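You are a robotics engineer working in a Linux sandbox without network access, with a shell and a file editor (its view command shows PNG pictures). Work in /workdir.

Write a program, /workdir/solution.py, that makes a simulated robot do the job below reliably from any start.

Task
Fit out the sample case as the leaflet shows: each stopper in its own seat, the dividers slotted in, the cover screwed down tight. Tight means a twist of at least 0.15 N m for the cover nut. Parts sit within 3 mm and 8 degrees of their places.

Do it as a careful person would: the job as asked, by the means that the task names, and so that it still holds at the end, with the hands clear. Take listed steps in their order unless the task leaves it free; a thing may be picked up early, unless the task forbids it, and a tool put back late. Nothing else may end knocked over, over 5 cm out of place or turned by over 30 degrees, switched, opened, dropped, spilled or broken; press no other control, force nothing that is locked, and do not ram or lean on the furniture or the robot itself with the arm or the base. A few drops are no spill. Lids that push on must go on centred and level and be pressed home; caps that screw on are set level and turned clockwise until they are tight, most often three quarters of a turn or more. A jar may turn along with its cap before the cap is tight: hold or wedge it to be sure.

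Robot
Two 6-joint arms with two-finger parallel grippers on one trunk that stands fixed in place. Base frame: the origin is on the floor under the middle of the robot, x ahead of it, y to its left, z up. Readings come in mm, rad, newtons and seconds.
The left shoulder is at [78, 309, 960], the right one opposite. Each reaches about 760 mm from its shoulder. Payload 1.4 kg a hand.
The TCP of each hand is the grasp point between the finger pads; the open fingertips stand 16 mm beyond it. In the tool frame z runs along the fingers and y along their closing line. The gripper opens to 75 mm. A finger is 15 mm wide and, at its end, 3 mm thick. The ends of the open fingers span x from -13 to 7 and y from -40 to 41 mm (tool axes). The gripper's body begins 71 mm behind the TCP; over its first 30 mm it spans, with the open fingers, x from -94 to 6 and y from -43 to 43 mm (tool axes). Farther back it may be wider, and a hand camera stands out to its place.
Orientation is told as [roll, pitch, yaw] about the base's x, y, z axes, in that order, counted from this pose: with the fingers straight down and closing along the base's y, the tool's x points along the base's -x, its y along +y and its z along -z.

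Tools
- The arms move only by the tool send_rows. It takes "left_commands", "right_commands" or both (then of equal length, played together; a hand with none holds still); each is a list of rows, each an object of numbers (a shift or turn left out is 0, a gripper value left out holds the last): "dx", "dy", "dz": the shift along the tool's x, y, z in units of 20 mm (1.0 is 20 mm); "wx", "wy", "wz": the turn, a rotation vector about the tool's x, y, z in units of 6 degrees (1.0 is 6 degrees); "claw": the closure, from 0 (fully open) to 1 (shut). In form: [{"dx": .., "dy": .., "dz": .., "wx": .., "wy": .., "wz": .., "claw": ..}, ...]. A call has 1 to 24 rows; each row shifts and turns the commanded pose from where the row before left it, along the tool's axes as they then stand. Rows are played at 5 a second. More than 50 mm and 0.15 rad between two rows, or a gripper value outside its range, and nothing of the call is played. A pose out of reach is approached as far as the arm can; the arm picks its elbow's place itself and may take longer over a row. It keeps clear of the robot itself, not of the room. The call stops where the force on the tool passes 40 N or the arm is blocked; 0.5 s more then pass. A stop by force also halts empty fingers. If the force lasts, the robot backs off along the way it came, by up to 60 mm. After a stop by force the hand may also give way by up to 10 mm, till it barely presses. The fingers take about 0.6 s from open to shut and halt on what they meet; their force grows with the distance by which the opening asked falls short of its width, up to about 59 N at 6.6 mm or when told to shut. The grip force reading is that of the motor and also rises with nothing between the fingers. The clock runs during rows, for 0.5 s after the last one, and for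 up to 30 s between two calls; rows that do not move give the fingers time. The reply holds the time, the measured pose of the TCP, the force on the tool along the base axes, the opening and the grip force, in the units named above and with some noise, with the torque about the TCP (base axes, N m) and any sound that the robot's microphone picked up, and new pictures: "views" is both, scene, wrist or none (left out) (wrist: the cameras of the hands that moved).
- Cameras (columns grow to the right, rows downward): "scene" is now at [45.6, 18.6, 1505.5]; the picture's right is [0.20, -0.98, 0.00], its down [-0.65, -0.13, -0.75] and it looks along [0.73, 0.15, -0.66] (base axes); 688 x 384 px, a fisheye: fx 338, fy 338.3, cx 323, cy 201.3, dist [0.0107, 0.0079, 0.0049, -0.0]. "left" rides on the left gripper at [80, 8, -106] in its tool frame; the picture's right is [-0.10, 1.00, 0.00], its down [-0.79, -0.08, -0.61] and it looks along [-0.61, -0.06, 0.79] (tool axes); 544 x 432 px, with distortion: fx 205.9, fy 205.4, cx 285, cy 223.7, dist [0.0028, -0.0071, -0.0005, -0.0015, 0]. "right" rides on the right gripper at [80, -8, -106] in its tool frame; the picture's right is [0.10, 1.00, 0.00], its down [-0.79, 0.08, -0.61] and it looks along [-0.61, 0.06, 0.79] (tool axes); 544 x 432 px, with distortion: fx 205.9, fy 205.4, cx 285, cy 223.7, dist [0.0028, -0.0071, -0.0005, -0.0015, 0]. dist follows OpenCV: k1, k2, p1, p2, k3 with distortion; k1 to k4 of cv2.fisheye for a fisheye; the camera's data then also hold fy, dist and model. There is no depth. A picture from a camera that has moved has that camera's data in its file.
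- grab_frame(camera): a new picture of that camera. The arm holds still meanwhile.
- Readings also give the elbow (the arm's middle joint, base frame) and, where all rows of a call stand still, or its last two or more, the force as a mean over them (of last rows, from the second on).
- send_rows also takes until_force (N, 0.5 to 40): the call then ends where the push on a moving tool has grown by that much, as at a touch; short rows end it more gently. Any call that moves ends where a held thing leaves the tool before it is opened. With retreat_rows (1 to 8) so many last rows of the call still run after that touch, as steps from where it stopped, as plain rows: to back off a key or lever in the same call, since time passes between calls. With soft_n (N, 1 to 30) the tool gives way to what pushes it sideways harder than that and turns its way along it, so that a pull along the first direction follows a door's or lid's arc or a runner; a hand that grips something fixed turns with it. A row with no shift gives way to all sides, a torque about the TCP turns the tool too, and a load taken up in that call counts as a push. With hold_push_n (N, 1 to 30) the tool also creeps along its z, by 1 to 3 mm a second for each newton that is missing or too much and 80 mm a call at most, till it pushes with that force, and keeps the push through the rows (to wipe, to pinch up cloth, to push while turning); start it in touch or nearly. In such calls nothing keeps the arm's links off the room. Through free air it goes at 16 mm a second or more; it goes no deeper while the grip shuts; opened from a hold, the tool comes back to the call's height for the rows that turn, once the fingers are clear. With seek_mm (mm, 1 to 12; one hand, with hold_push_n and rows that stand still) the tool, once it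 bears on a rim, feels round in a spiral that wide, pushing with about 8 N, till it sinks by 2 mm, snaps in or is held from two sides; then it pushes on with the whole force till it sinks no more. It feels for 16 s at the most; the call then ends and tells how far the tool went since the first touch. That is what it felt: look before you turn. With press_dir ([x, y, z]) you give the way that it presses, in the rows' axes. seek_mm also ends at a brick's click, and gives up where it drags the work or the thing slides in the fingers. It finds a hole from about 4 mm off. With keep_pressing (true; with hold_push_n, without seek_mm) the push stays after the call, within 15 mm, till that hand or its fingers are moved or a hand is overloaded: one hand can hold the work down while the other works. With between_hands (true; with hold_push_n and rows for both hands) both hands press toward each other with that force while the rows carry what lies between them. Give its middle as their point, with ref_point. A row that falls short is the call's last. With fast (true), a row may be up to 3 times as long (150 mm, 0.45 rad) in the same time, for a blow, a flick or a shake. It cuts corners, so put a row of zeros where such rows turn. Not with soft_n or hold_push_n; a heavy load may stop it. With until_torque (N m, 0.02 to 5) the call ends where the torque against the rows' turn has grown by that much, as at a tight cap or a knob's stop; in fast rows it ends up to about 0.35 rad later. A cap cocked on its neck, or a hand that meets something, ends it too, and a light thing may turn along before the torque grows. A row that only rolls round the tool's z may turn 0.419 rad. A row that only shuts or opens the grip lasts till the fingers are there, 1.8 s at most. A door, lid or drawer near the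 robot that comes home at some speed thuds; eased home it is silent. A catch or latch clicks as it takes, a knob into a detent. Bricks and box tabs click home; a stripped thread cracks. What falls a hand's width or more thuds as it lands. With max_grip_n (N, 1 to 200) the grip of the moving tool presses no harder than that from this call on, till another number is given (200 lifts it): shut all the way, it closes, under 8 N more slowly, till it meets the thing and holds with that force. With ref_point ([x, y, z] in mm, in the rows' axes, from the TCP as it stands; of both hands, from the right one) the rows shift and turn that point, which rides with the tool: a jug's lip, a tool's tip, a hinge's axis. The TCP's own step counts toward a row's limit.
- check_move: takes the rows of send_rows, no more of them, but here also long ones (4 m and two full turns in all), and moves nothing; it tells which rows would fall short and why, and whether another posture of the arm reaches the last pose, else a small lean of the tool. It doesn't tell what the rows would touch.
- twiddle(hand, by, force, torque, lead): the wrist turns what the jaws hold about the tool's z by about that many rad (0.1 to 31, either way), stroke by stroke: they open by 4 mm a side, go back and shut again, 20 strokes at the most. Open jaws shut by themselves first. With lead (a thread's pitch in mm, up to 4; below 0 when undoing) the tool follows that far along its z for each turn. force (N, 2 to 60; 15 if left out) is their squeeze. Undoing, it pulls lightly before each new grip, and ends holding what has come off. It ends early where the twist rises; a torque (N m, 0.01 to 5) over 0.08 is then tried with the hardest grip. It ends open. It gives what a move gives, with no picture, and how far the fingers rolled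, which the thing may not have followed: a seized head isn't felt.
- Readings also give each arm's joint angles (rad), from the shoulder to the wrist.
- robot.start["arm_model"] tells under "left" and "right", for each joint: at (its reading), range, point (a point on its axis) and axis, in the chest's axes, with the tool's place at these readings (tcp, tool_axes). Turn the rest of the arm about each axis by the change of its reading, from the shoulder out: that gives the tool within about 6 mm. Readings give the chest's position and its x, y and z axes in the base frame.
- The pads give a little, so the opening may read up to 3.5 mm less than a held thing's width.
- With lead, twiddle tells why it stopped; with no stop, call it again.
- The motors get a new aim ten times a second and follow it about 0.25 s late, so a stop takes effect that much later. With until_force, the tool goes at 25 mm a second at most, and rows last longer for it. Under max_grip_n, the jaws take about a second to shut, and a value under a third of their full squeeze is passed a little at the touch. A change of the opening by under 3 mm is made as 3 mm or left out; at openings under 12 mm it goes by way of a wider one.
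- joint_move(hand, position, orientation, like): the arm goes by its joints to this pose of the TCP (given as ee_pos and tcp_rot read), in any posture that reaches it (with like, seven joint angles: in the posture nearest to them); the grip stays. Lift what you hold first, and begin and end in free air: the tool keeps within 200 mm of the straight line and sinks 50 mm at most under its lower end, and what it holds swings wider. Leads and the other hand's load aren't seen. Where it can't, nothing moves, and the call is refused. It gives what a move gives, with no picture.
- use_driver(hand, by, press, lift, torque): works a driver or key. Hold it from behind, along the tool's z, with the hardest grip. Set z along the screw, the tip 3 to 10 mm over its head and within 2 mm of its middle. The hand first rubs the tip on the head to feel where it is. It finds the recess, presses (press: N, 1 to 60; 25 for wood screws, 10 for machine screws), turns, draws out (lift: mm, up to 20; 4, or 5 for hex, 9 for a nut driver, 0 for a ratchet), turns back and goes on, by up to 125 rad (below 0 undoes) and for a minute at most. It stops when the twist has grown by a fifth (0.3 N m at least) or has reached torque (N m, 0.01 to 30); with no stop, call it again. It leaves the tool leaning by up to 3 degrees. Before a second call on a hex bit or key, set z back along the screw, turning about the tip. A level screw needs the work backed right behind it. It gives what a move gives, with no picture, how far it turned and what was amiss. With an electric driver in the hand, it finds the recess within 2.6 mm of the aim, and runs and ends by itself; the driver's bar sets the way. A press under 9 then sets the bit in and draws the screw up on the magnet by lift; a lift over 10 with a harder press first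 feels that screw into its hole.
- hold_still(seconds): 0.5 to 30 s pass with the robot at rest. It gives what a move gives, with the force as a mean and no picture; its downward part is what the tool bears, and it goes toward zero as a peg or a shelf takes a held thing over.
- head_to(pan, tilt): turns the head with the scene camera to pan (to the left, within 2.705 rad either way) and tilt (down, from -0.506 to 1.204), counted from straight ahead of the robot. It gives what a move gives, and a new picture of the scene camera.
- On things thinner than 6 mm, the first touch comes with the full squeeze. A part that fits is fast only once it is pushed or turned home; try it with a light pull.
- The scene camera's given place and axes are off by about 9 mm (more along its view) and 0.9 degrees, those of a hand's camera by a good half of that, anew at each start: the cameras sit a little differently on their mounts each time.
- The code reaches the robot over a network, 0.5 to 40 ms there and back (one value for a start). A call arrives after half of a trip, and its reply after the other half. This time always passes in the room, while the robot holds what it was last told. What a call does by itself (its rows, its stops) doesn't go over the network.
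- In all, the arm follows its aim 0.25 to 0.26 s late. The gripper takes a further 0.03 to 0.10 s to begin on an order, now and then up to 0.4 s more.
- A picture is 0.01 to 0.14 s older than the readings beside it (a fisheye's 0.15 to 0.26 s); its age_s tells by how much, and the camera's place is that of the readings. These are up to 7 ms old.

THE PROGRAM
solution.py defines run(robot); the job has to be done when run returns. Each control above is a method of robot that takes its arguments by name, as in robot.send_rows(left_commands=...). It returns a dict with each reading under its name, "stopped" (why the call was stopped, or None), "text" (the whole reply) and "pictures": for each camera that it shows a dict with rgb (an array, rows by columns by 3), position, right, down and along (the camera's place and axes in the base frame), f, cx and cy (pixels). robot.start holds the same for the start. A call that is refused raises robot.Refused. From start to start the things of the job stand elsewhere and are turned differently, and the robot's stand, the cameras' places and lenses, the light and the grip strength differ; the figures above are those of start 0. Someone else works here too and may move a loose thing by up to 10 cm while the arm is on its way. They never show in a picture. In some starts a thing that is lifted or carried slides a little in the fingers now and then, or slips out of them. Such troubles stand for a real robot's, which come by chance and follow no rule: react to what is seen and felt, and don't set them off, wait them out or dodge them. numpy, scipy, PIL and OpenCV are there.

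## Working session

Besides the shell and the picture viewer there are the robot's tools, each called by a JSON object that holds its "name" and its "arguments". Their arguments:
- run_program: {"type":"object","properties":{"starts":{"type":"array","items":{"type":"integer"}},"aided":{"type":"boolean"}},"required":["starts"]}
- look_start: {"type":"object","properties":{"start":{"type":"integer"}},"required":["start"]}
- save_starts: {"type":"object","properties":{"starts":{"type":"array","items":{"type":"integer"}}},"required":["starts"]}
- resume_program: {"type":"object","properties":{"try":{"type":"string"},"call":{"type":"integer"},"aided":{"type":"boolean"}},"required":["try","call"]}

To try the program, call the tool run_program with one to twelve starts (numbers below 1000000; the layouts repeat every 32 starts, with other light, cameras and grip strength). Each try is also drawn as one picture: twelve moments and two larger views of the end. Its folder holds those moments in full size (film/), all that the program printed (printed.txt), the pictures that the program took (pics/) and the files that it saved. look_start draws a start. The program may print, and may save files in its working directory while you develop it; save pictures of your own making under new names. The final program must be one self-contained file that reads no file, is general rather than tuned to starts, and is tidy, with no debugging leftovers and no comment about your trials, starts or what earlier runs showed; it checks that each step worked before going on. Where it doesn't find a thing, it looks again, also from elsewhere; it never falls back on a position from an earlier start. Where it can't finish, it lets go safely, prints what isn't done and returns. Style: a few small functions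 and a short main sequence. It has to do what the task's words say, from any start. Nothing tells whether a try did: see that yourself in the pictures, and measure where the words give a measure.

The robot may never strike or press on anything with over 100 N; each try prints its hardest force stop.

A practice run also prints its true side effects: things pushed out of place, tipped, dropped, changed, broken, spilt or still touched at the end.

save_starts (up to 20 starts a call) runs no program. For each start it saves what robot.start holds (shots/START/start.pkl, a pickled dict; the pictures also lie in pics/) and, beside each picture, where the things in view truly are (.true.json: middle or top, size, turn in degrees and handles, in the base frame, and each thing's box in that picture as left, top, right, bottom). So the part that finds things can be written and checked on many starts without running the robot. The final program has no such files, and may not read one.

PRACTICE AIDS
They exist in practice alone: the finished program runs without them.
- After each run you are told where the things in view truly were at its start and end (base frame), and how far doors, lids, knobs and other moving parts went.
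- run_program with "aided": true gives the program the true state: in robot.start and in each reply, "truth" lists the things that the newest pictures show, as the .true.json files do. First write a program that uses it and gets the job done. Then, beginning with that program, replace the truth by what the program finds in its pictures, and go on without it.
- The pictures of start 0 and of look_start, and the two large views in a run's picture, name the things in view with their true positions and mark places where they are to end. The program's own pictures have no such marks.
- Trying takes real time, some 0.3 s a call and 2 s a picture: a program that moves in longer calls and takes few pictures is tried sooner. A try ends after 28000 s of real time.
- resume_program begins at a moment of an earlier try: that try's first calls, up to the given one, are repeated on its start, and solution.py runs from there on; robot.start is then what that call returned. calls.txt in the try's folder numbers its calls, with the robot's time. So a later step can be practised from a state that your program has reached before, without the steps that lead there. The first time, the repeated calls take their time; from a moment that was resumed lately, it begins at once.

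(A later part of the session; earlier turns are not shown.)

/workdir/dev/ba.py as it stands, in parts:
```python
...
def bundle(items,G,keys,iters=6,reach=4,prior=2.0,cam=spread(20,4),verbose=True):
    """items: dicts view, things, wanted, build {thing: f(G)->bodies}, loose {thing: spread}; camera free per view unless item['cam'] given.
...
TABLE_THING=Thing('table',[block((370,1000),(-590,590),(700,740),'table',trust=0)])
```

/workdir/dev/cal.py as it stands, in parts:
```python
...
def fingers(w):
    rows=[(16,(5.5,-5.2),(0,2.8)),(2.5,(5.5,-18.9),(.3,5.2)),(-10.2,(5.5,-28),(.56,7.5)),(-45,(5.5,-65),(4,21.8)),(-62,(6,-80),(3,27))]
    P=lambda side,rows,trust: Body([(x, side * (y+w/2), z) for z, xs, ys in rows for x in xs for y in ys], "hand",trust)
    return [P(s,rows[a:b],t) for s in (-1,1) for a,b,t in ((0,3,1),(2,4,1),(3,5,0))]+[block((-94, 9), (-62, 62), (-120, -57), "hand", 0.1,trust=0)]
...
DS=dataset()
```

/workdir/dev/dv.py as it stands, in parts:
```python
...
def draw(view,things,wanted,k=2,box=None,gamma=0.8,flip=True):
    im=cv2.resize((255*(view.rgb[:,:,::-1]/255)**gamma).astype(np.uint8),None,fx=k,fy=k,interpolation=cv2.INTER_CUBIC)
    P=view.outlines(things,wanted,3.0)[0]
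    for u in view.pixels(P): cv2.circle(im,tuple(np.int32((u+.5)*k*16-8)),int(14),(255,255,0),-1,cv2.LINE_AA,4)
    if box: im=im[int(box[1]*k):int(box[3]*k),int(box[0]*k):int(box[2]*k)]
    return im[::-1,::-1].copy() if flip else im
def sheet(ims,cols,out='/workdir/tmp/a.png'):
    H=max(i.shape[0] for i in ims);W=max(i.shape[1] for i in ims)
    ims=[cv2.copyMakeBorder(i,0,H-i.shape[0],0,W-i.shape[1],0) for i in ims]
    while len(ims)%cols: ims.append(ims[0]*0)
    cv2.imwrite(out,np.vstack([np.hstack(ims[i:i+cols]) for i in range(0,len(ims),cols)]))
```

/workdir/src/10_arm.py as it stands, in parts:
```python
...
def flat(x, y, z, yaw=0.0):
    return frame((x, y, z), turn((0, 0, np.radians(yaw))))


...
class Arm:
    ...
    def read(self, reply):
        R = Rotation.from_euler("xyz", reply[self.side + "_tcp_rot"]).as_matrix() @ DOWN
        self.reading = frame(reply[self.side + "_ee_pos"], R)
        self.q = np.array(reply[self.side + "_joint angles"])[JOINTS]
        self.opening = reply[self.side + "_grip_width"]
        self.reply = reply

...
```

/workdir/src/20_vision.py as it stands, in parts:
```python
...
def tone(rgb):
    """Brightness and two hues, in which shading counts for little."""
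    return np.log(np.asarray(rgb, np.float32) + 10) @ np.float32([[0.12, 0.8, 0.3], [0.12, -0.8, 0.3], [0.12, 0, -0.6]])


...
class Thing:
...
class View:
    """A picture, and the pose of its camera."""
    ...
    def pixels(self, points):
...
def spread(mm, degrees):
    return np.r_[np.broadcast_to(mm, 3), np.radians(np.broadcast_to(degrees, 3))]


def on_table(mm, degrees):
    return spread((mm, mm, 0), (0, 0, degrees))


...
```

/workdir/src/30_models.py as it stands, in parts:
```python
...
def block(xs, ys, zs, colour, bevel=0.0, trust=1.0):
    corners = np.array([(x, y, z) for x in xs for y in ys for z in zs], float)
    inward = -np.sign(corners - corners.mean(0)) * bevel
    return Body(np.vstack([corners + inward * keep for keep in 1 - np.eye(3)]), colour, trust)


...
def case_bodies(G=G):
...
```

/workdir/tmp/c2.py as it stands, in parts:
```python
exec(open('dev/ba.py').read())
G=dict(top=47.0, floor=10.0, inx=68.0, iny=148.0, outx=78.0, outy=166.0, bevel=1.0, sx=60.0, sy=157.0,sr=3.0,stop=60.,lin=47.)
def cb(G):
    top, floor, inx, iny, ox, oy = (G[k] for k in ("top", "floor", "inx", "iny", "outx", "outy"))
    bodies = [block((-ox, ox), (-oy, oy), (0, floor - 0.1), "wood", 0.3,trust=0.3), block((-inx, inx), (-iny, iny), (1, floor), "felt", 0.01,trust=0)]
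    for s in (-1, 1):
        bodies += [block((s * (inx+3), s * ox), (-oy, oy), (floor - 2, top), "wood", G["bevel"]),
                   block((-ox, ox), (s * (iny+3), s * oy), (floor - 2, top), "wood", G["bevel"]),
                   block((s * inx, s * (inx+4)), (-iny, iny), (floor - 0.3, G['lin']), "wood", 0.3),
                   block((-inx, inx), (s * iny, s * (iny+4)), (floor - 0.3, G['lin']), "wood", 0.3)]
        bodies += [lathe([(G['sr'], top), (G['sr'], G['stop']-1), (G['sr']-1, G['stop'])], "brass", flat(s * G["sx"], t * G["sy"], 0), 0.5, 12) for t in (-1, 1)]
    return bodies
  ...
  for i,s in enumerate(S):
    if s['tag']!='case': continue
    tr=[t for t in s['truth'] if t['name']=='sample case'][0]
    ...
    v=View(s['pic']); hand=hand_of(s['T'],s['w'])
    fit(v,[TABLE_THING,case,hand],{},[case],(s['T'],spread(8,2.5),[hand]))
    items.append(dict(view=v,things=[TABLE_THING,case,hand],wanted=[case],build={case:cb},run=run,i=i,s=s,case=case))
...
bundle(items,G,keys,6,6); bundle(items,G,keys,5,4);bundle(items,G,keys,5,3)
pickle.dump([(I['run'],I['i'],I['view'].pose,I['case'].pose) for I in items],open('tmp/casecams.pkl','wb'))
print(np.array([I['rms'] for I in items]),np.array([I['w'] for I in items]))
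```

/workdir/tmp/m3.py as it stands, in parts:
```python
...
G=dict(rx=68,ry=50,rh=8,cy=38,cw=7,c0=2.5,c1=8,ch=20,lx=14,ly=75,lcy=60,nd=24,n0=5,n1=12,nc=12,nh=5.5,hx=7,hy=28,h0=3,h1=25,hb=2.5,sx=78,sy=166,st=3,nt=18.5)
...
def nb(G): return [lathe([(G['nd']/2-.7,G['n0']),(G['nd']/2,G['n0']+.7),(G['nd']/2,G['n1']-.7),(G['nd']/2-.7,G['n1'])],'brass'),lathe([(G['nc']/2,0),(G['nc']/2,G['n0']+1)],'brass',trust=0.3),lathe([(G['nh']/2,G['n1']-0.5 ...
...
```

View /workdir/tmp/a.png

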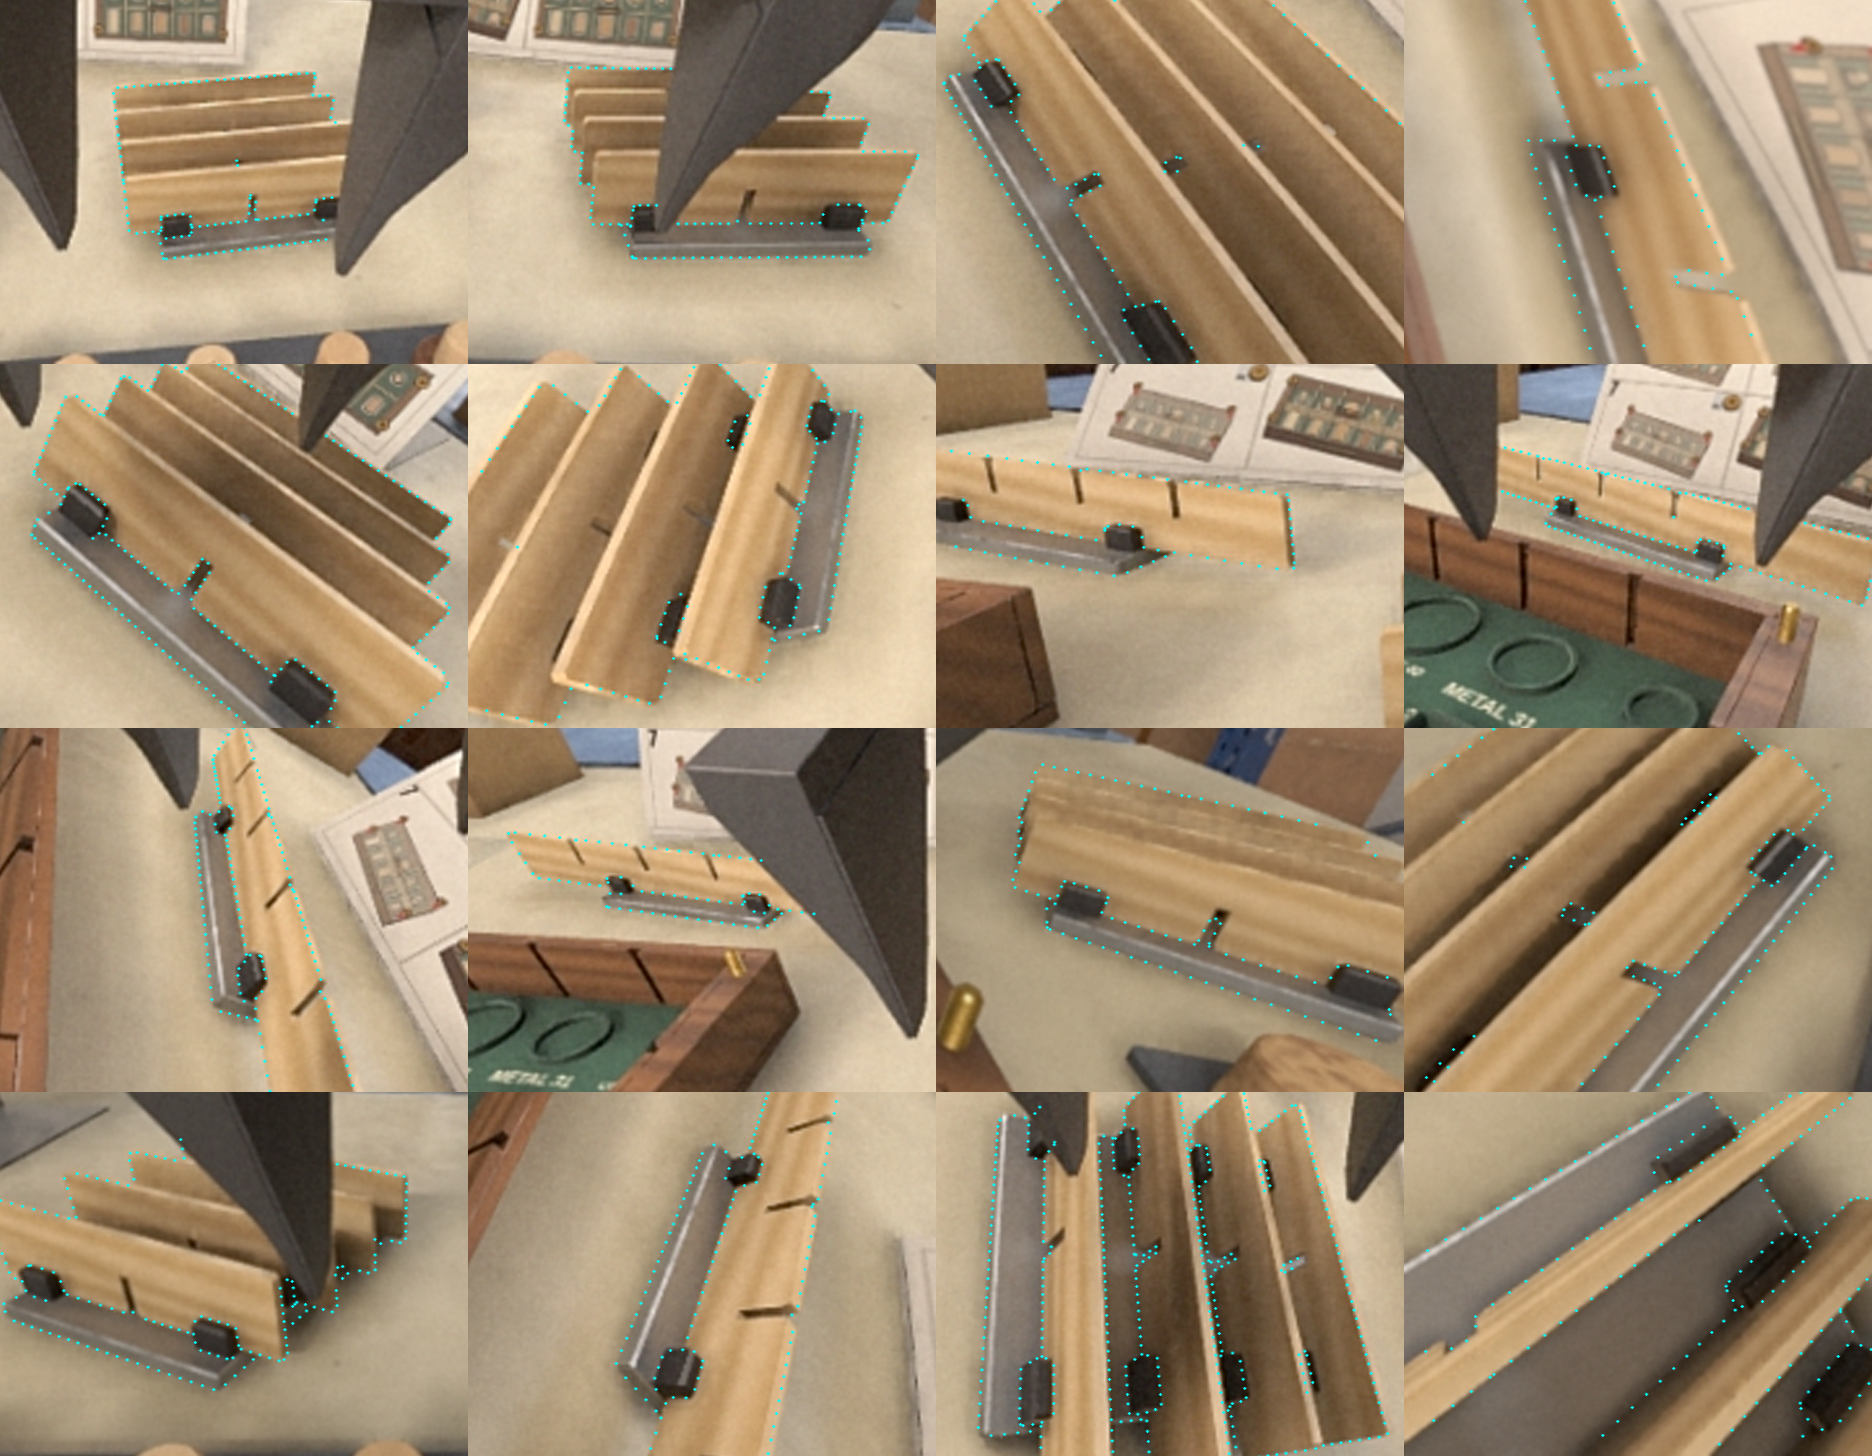

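```bash
cd /workdir; cat > tmp/m4.py <<'E'
__name__='x'
exec(open('tmp/m3.py').read())
for run,S in DS.items():
    seen={}
    for s in S:
        for t in s['truth']:
            if t['name'] in ('cover nut','case cover','stopper board'): seen[t['name'],tuple(t['centre'])]=(t['size'],t['yaw'],t.get('foot_top_z'))
    print(run,seen)
v=View(DS['010_start4'][0]['pic'])
COLOURS['glass']=(180,175,150); NAMES.append('glass'); TONES=tone([COLOURS[n] for n in NAMES])
def cv(G): return [block((-G['sx'],G['sx']),(-G['sy'],G['sy']),(0,G['st']),'glass',0.1),block((-G['hx'],G['hx']),(-G['hy'],G['hy']),(G['h0'],G['h1']),'wood',G['hb'])]
G0=dict(top=45.4, floor=7.7, inx=68.0, iny=148.0, outx=78.0, outy=166.0, bevel=.7, sx=55.0, sy=158.0)
S=DS['010_start0']; items=[]
nuts=[Thing('n',nb(G),flat(x-1,y+7,740)) for x,y in ((441,145),(434,80),(463,-35),(471,-96))]
case=Thing('case',case_bodies(G0),flat(581.5,19.2,740,0.2))
for i in (22,23,24,63,64,65,19,60,14,13,20,61,16):
    s=S[i]; v=View(s['pic'],s['cam']); h=Thing('h',fingers(s['w']),s['tool']); things=[TABLE_THING,case,h]+nuts
    fit(v,things,{},[case],(s['tool'],spread(1.5,0.3),[h])); fit(v,things,{n:on_table(3,0) for n in nuts}); print(i,[(n.place[:2].round(1).tolist(),round(n.seen),round(float(n.match),2)) for n in nuts])
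    items.append(dict(view=v,things=things,wanted=[case]+nuts,build={n:nb for n in nuts},loose={n:on_table(3,0) for n in nuts},cam=spread(1,0.2)))
GAIN=3; bundle(items,G,['nd','n0','n1','nh','nc'],8,3)
def crop(I,t,k,r):
    u=I['view'].pixels(t.place); x0=int(np.clip(u[0]-r,0,544-2*r)); y0=int(np.clip(u[1]-r,0,432-2*r)); return draw(I['view'],I['things'],I['wanted'],k,(x0,y0,x0+2*r,y0+2*r))
ims=[crop(items[a],nuts[b],6,35) for a,b in ((0,3),(2,3),(5,1),(11,0))]
cover=Thing('cover',cv(G),flat(580,328,740,-17+90)); items=[]
for i in (66,67,68,69,70,58,61):
    s=S[i]; v=View(s['pic'],s['cam']); h=Thing('h',fingers(s['w']),s['tool']); things=[TABLE_THING,case,h,cover]
    fit(v,things,{cover:on_table(3,1)},[cover,case],(s['tool'],spread(1.5,0.3),[h])); print(i,cover.place,cover.yaw,cover.seen,cover.match)
    items.append(dict(view=v,things=things,wanted=[case,cover],build={cover:cv},loose={cover:on_table(3,1)},cam=spread(1,0.2)))
bundle(items,G,['hx','hy','h1','hb','sx','sy','h0'],8,6);bundle(items,G,['hx','hy','h1','hb','sx','sy','h0'],8,3)
ims+=[crop(I,cover,3,70) for I in items[:4]]+[draw(I['view'],I['things'],I['wanted'],420/544) for I in items[:4]]
sheet(ims,4)
E
time python3 tmp/m4.py | cut -c1-450
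```

```text
010_start0 {}
010_start4 {}
22 [([438.2, 150.3], 14, 0.63), ([432.4, 85.3], 20, 0.63), ([461.8, -28.8], 29, 0.63), ([470.0, -89.7], 32, 0.49)]
23 [([438.2, 150.3], 0, 0.0), ([431.7, 83.3], 25, 0.41), ([461.2, -29.0], 33, 0.47), ([470.1, -89.6], 30, 0.58)]
24 [([438.3, 150.6], 13, 0.58), ([432.0, 85.2], 18, 0.6), ([461.8, -28.3], 26, 0.58), ([469.1, -89.5], 30, 0.46)]
63 [([438.1, 151.9], 36, 0.47), ([431.0, 86.2], 35, 0.65), ([461.8, -28.3], 0, 0.0), ([469.1, -89.5], 0, 0.0)]
64 [([438.5, 149.7], 15, 0.73), ([432.7, 86.0], 35, 0.53), ([461.0, -27.8], 30, 0.43), ([470.4, -87.7], 6, 0.56)]
65 [([436.3, 150.9], 38, 0.45), ([430.1, 86.6], 37, 0.5), ([462.4, -27.9], 6, 0.67), ([470.4, -87.7], 0, 0.0)]
19 [([438.9, 149.6], 14, 0.66), ([432.3, 85.0], 19, 0.56), ([462.0, -29.1], 29, 0.65), ([470.8, -89.4], 34, 0.49)]
60 [([438.2, 150.8], 36, 0.45), ([432.0, 86.3], 33, 0.55), ([462.6, -28.2], 22, 0.59), ([471.1, -88.5], 15, 0.59)]
14 [([438.2, 150.8], 0, 0.0), ([433.2, 85.8], 21, 0.58), ([462.6, -28.9], 32, 0.51), ([471.1, -89.1], 9, 0.66)]
13 [([438.2, 150.8], 0, 0.0), ([433.9, 85.8], 9, 0.76), ([462.6, -28.9], 0, 0.0), ([471.5, -89.5], 27, 0.66)]
20 [([438.6, 150.7], 7, 0.58), ([432.5, 85.1], 11, 0.73), ([463.0, -29.4], 16, 0.73), ([472.1, -90.3], 20, 0.65)]
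61 [([438.8, 151.7], 27, 0.51), ([432.2, 86.8], 20, 0.6), ([462.2, -28.4], 8, 0.56), ([472.1, -90.3], 0, 0.0)]
16 [([438.8, 151.7], 0, 0.0), ([432.2, 86.8], 0, 0.0), ([462.3, -29.3], 34, 0.6), ([471.5, -89.9], 28, 0.51)]
rms 0.218 weight 0.388 {'nd': '25.32±0.07', 'n0': '2.75±0.11', 'n1': '10.97±0.10', 'nh': '6.71±0.20', 'nc': '18.39±0.71'}
66 [578.84 327.96 740.  ] 73.86455144569274 175.0 0.797752808988764
67 [576.5 328.7 740. ] 73.90522490925565 189.0 0.7708333333333334
68 [576.96 328.78 740.  ] 73.86414708818647 173.0 0.8295454545454546
69 [576.03 331.77 740.  ] 73.78573732759841 282.0 0.6666666666666666
70 [578.63 329.09 740.  ] 73.72048625273146 209.0 0.7594339622641509
58 [578.93 327.35 740.  ] 73.9453547580238 74.0 0.23376623376623376
61 [578.09 328.08 740.  ] 73.79422896783306 78.0 0.6666666666666666
rms 0.204 weight 0.402 {'hx': '7.95±0.06', 'hy': '30.03±0.13', 'h1': '25.18±0.23', 'hb': '3.03±0.19', 'sx': '78.04±0.10', 'sy': '166.49±0.20', 'h0': '3.14±0.25'}
rms 0.198 weight 0.385 {'hx': '7.96±0.06', 'hy': '30.05±0.14', 'h1': '25.22±0.23', 'hb': '3.08±0.19', 'sx': '78.00±0.10', 'sy': '166.40±0.20', 'h0': '3.13±0.25'}
real	0m4.806s
user	0m6.127s
sys	0m0.187s
```

View /workdir/tmp/a.png

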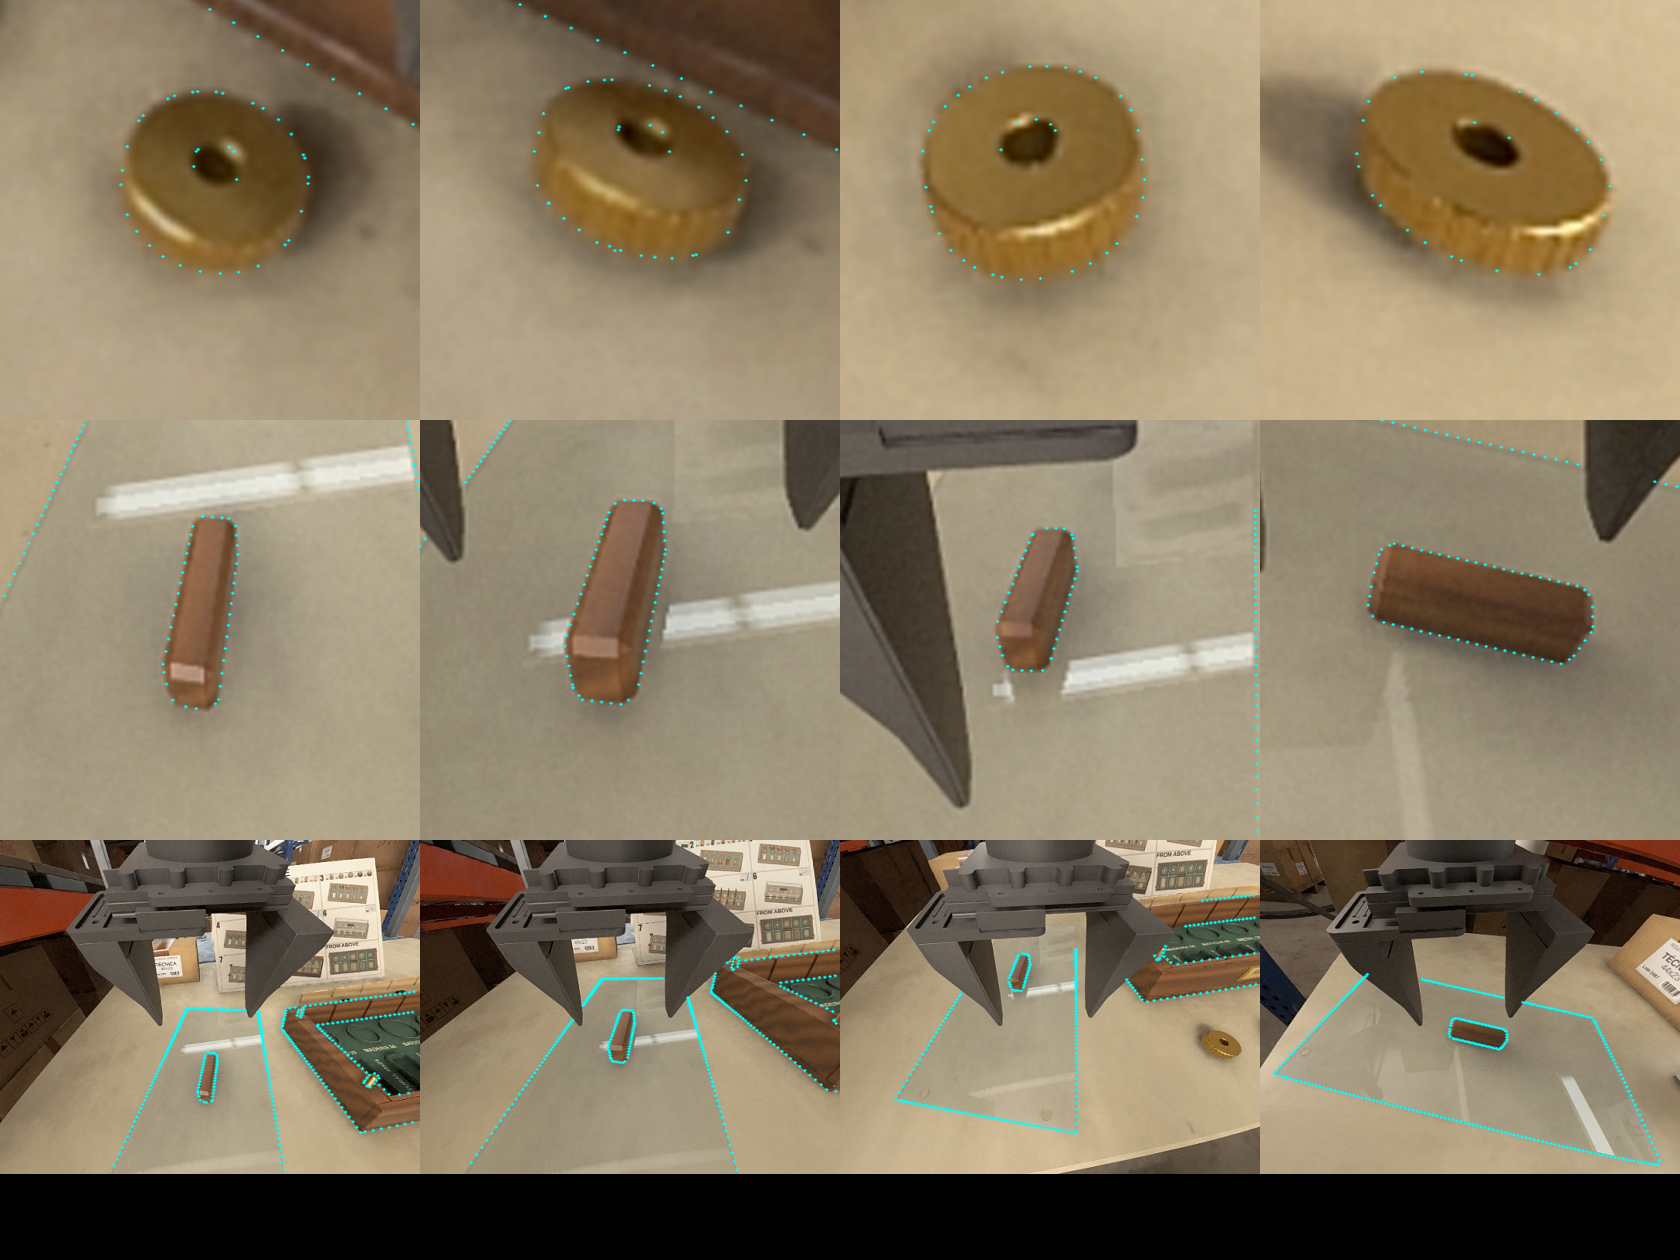

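```bash
cd /workdir; python3 - <<'E'
s=open('tmp/c2.py').read()
s=s.replace("G=dict(top=47.0, floor=10.0, inx=68.0, iny=148.0, outx=78.0, outy=166.0, bevel=1.0, sx=60.0, sy=157.0,sr=3.0,stop=60.,lin=47.)","G=dict(top=45.4, floor=7.7, inx=68.0, iny=148.0, outx=78.0, outy=166.0, bevel=1.0, sx=55.0, sy=158.0,sr=2.4,stop=60.,lin=45.6,bb=1.0,bx=78,by=166)")
s=s.replace('block((-ox, ox), (-oy, oy), (0, floor - 0.1), "wood", 0.3,trust=0.3)','block((-G["bx"], G["bx"]), (-G["by"], G["by"]), (0, floor - 0.1), "wood", G["bb"],trust=1)')
s=s.replace("if s['tag']!='case': continue","if s['tag'] not in ('case','nut') or (run,i)==('010_start0',57): continue").replace("'lin']\nbundle","'lin','bb','bevel']\nGAIN=3\nbundle").replace("pickle.dump","#").replace("print(np.array([I['rms']","#")
s=s.replace("    fit(v,[TABLE_THING,case,hand],{},[case],(s['T'],spread(8,2.5),[hand]))","    fit(v,[TABLE_THING,case,hand],{},[case],(s['T'],spread(8,2.5),[hand]));fit(v,[TABLE_THING,case,hand],{},[case],(s['T'],spread(3,1),[hand]))")
s+="\nsheet([draw(I['view'],I['things'],I['wanted'],1.7) for I in items if I['s']['tag']=='nut'][:4],2)\n"
open('tmp/c5.py','w').write(s)
E
time python3 tmp/c5.py | tail -1
```

```text
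rms 0.195 weight 0.429 {'top': '46.20±0.11', 'floor': '8.79±0.12', 'inx': '68.03±0.04', 'iny': '147.89±0.04', 'outx': '78.07±0.04', 'sx': '55.19±0.06', 'sy': '158.23±0.05', 'sr': '2.36±0.04', 'stop': '60.57±0.15', 'lin': '46.55±0.11', 'bb': '1.09±0.11', 'bevel': '0.61±0.08'}
real	0m41.952s
user	0m51.007s
sys	0m0.328s
```

View /workdir/tmp/a.png

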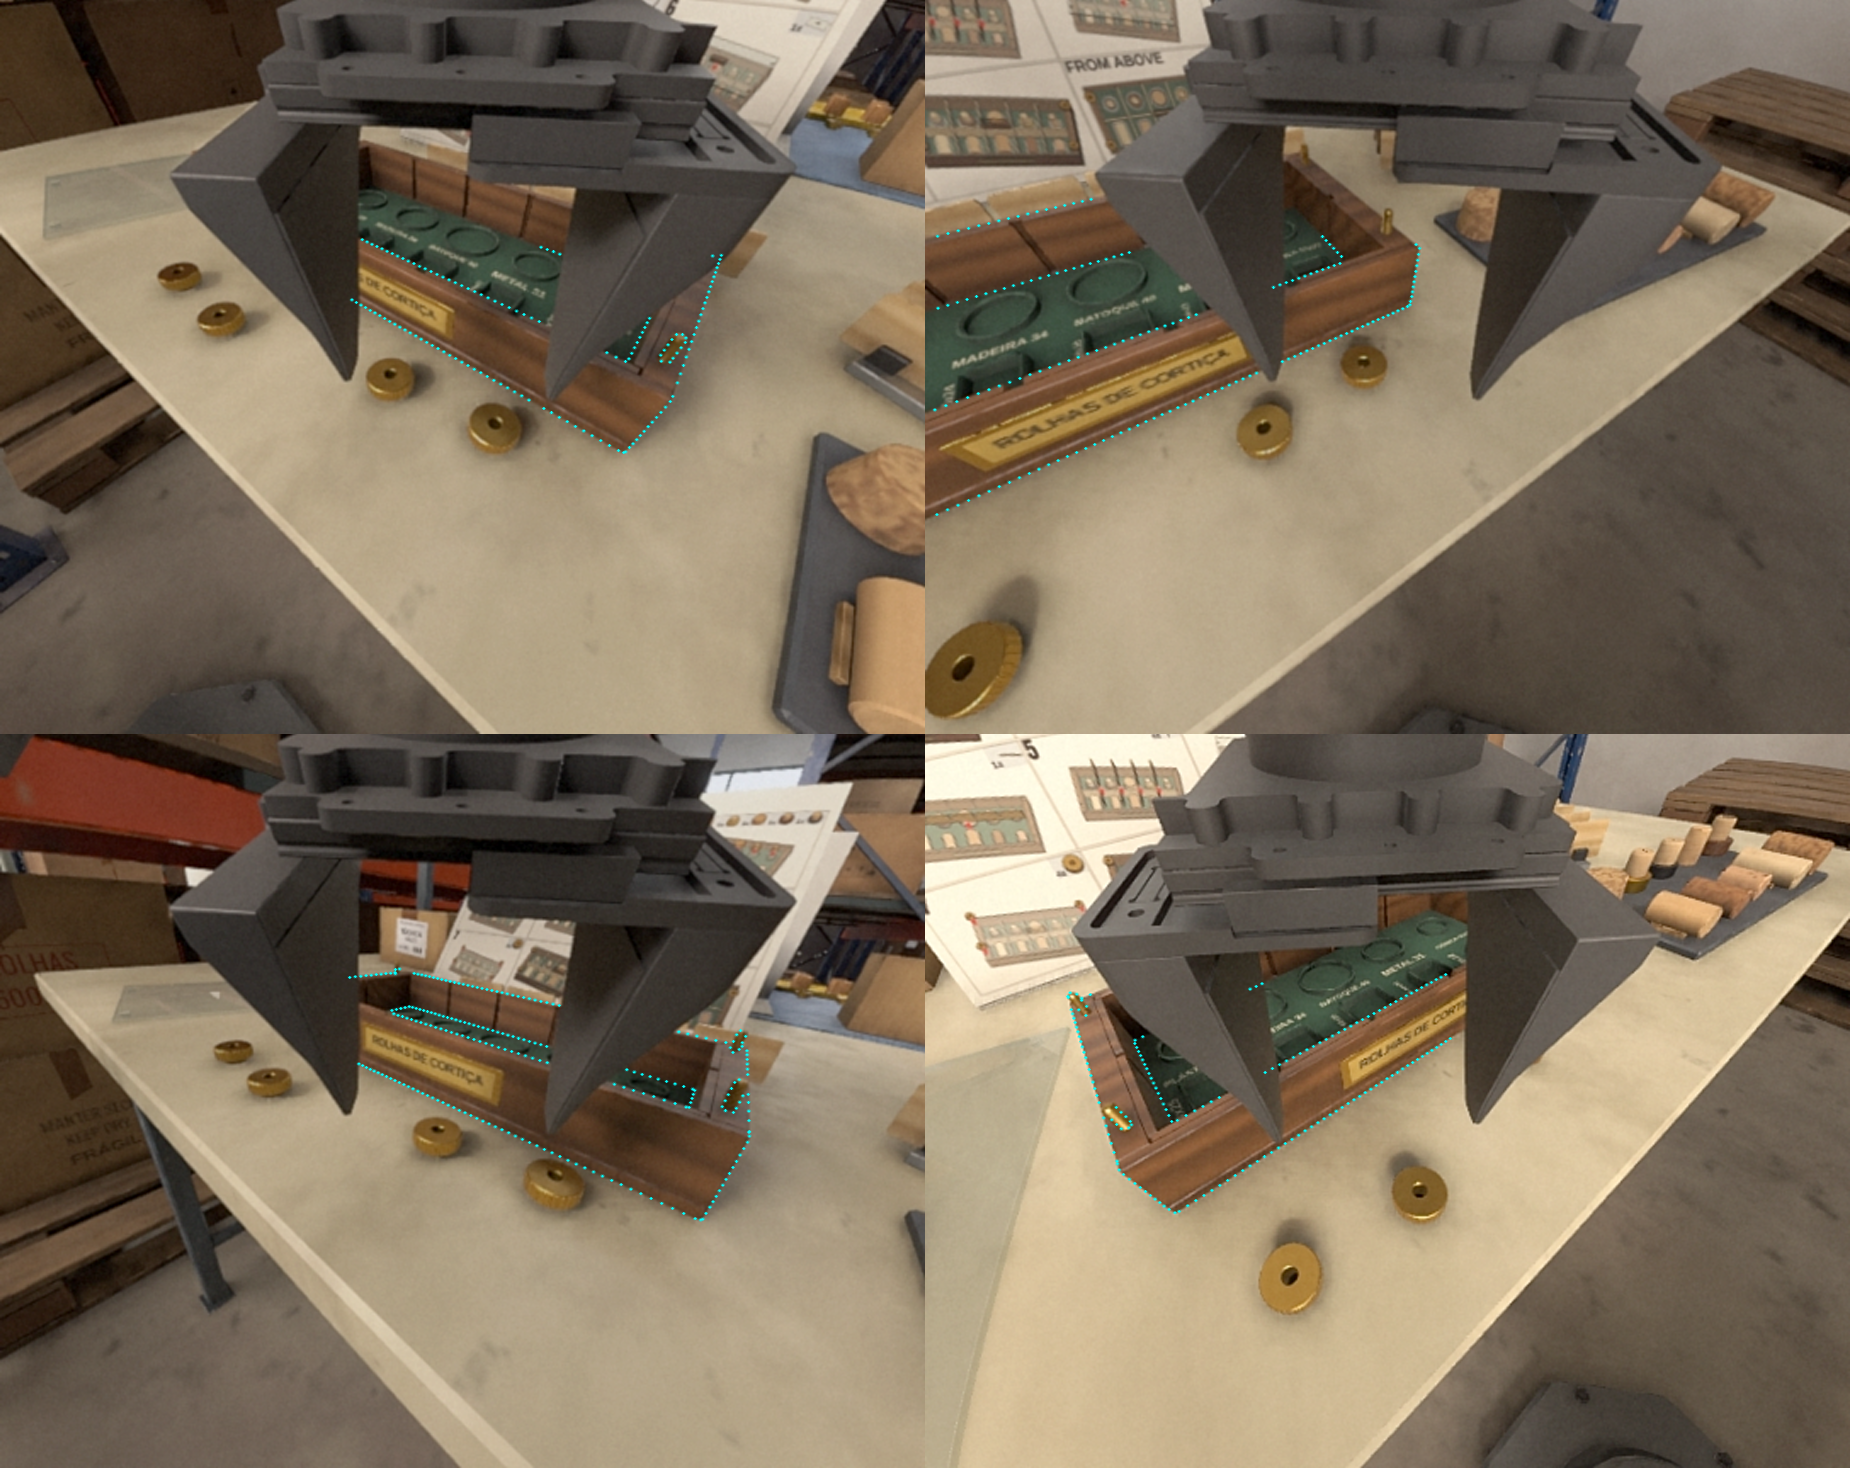

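```bash
cd /workdir
ls runs/010_start0/film runs/010_start0; python3 -c "
import cv2,glob
fs=sorted(glob.glob('runs/010_start0/film/*.png'));print([cv2.imread(f).shape for f in fs][:2])
import numpy as np
ims=[cv2.imread(f) for f in fs[:12]]
cv2.imwrite('tmp/a.png',np.vstack([np.hstack([ims[i],ims[j]]) for i,j in ((2,5),(6,10))]))"
```

```text
runs/010_start0:
calls.txt
film
film.png
pics
printed.txt
shots.pkl
solution.py

runs/010_start0/film:
00_0s.png
01_9s.png
02_32s.png
03_54s.png
04_73s.png
05_91s.png
06_118s.png
07_144s.png
08_169s.png
09_200s.png
10_249s.png
11_280s.png
[(400, 640, 3), (400, 640, 3)]
```

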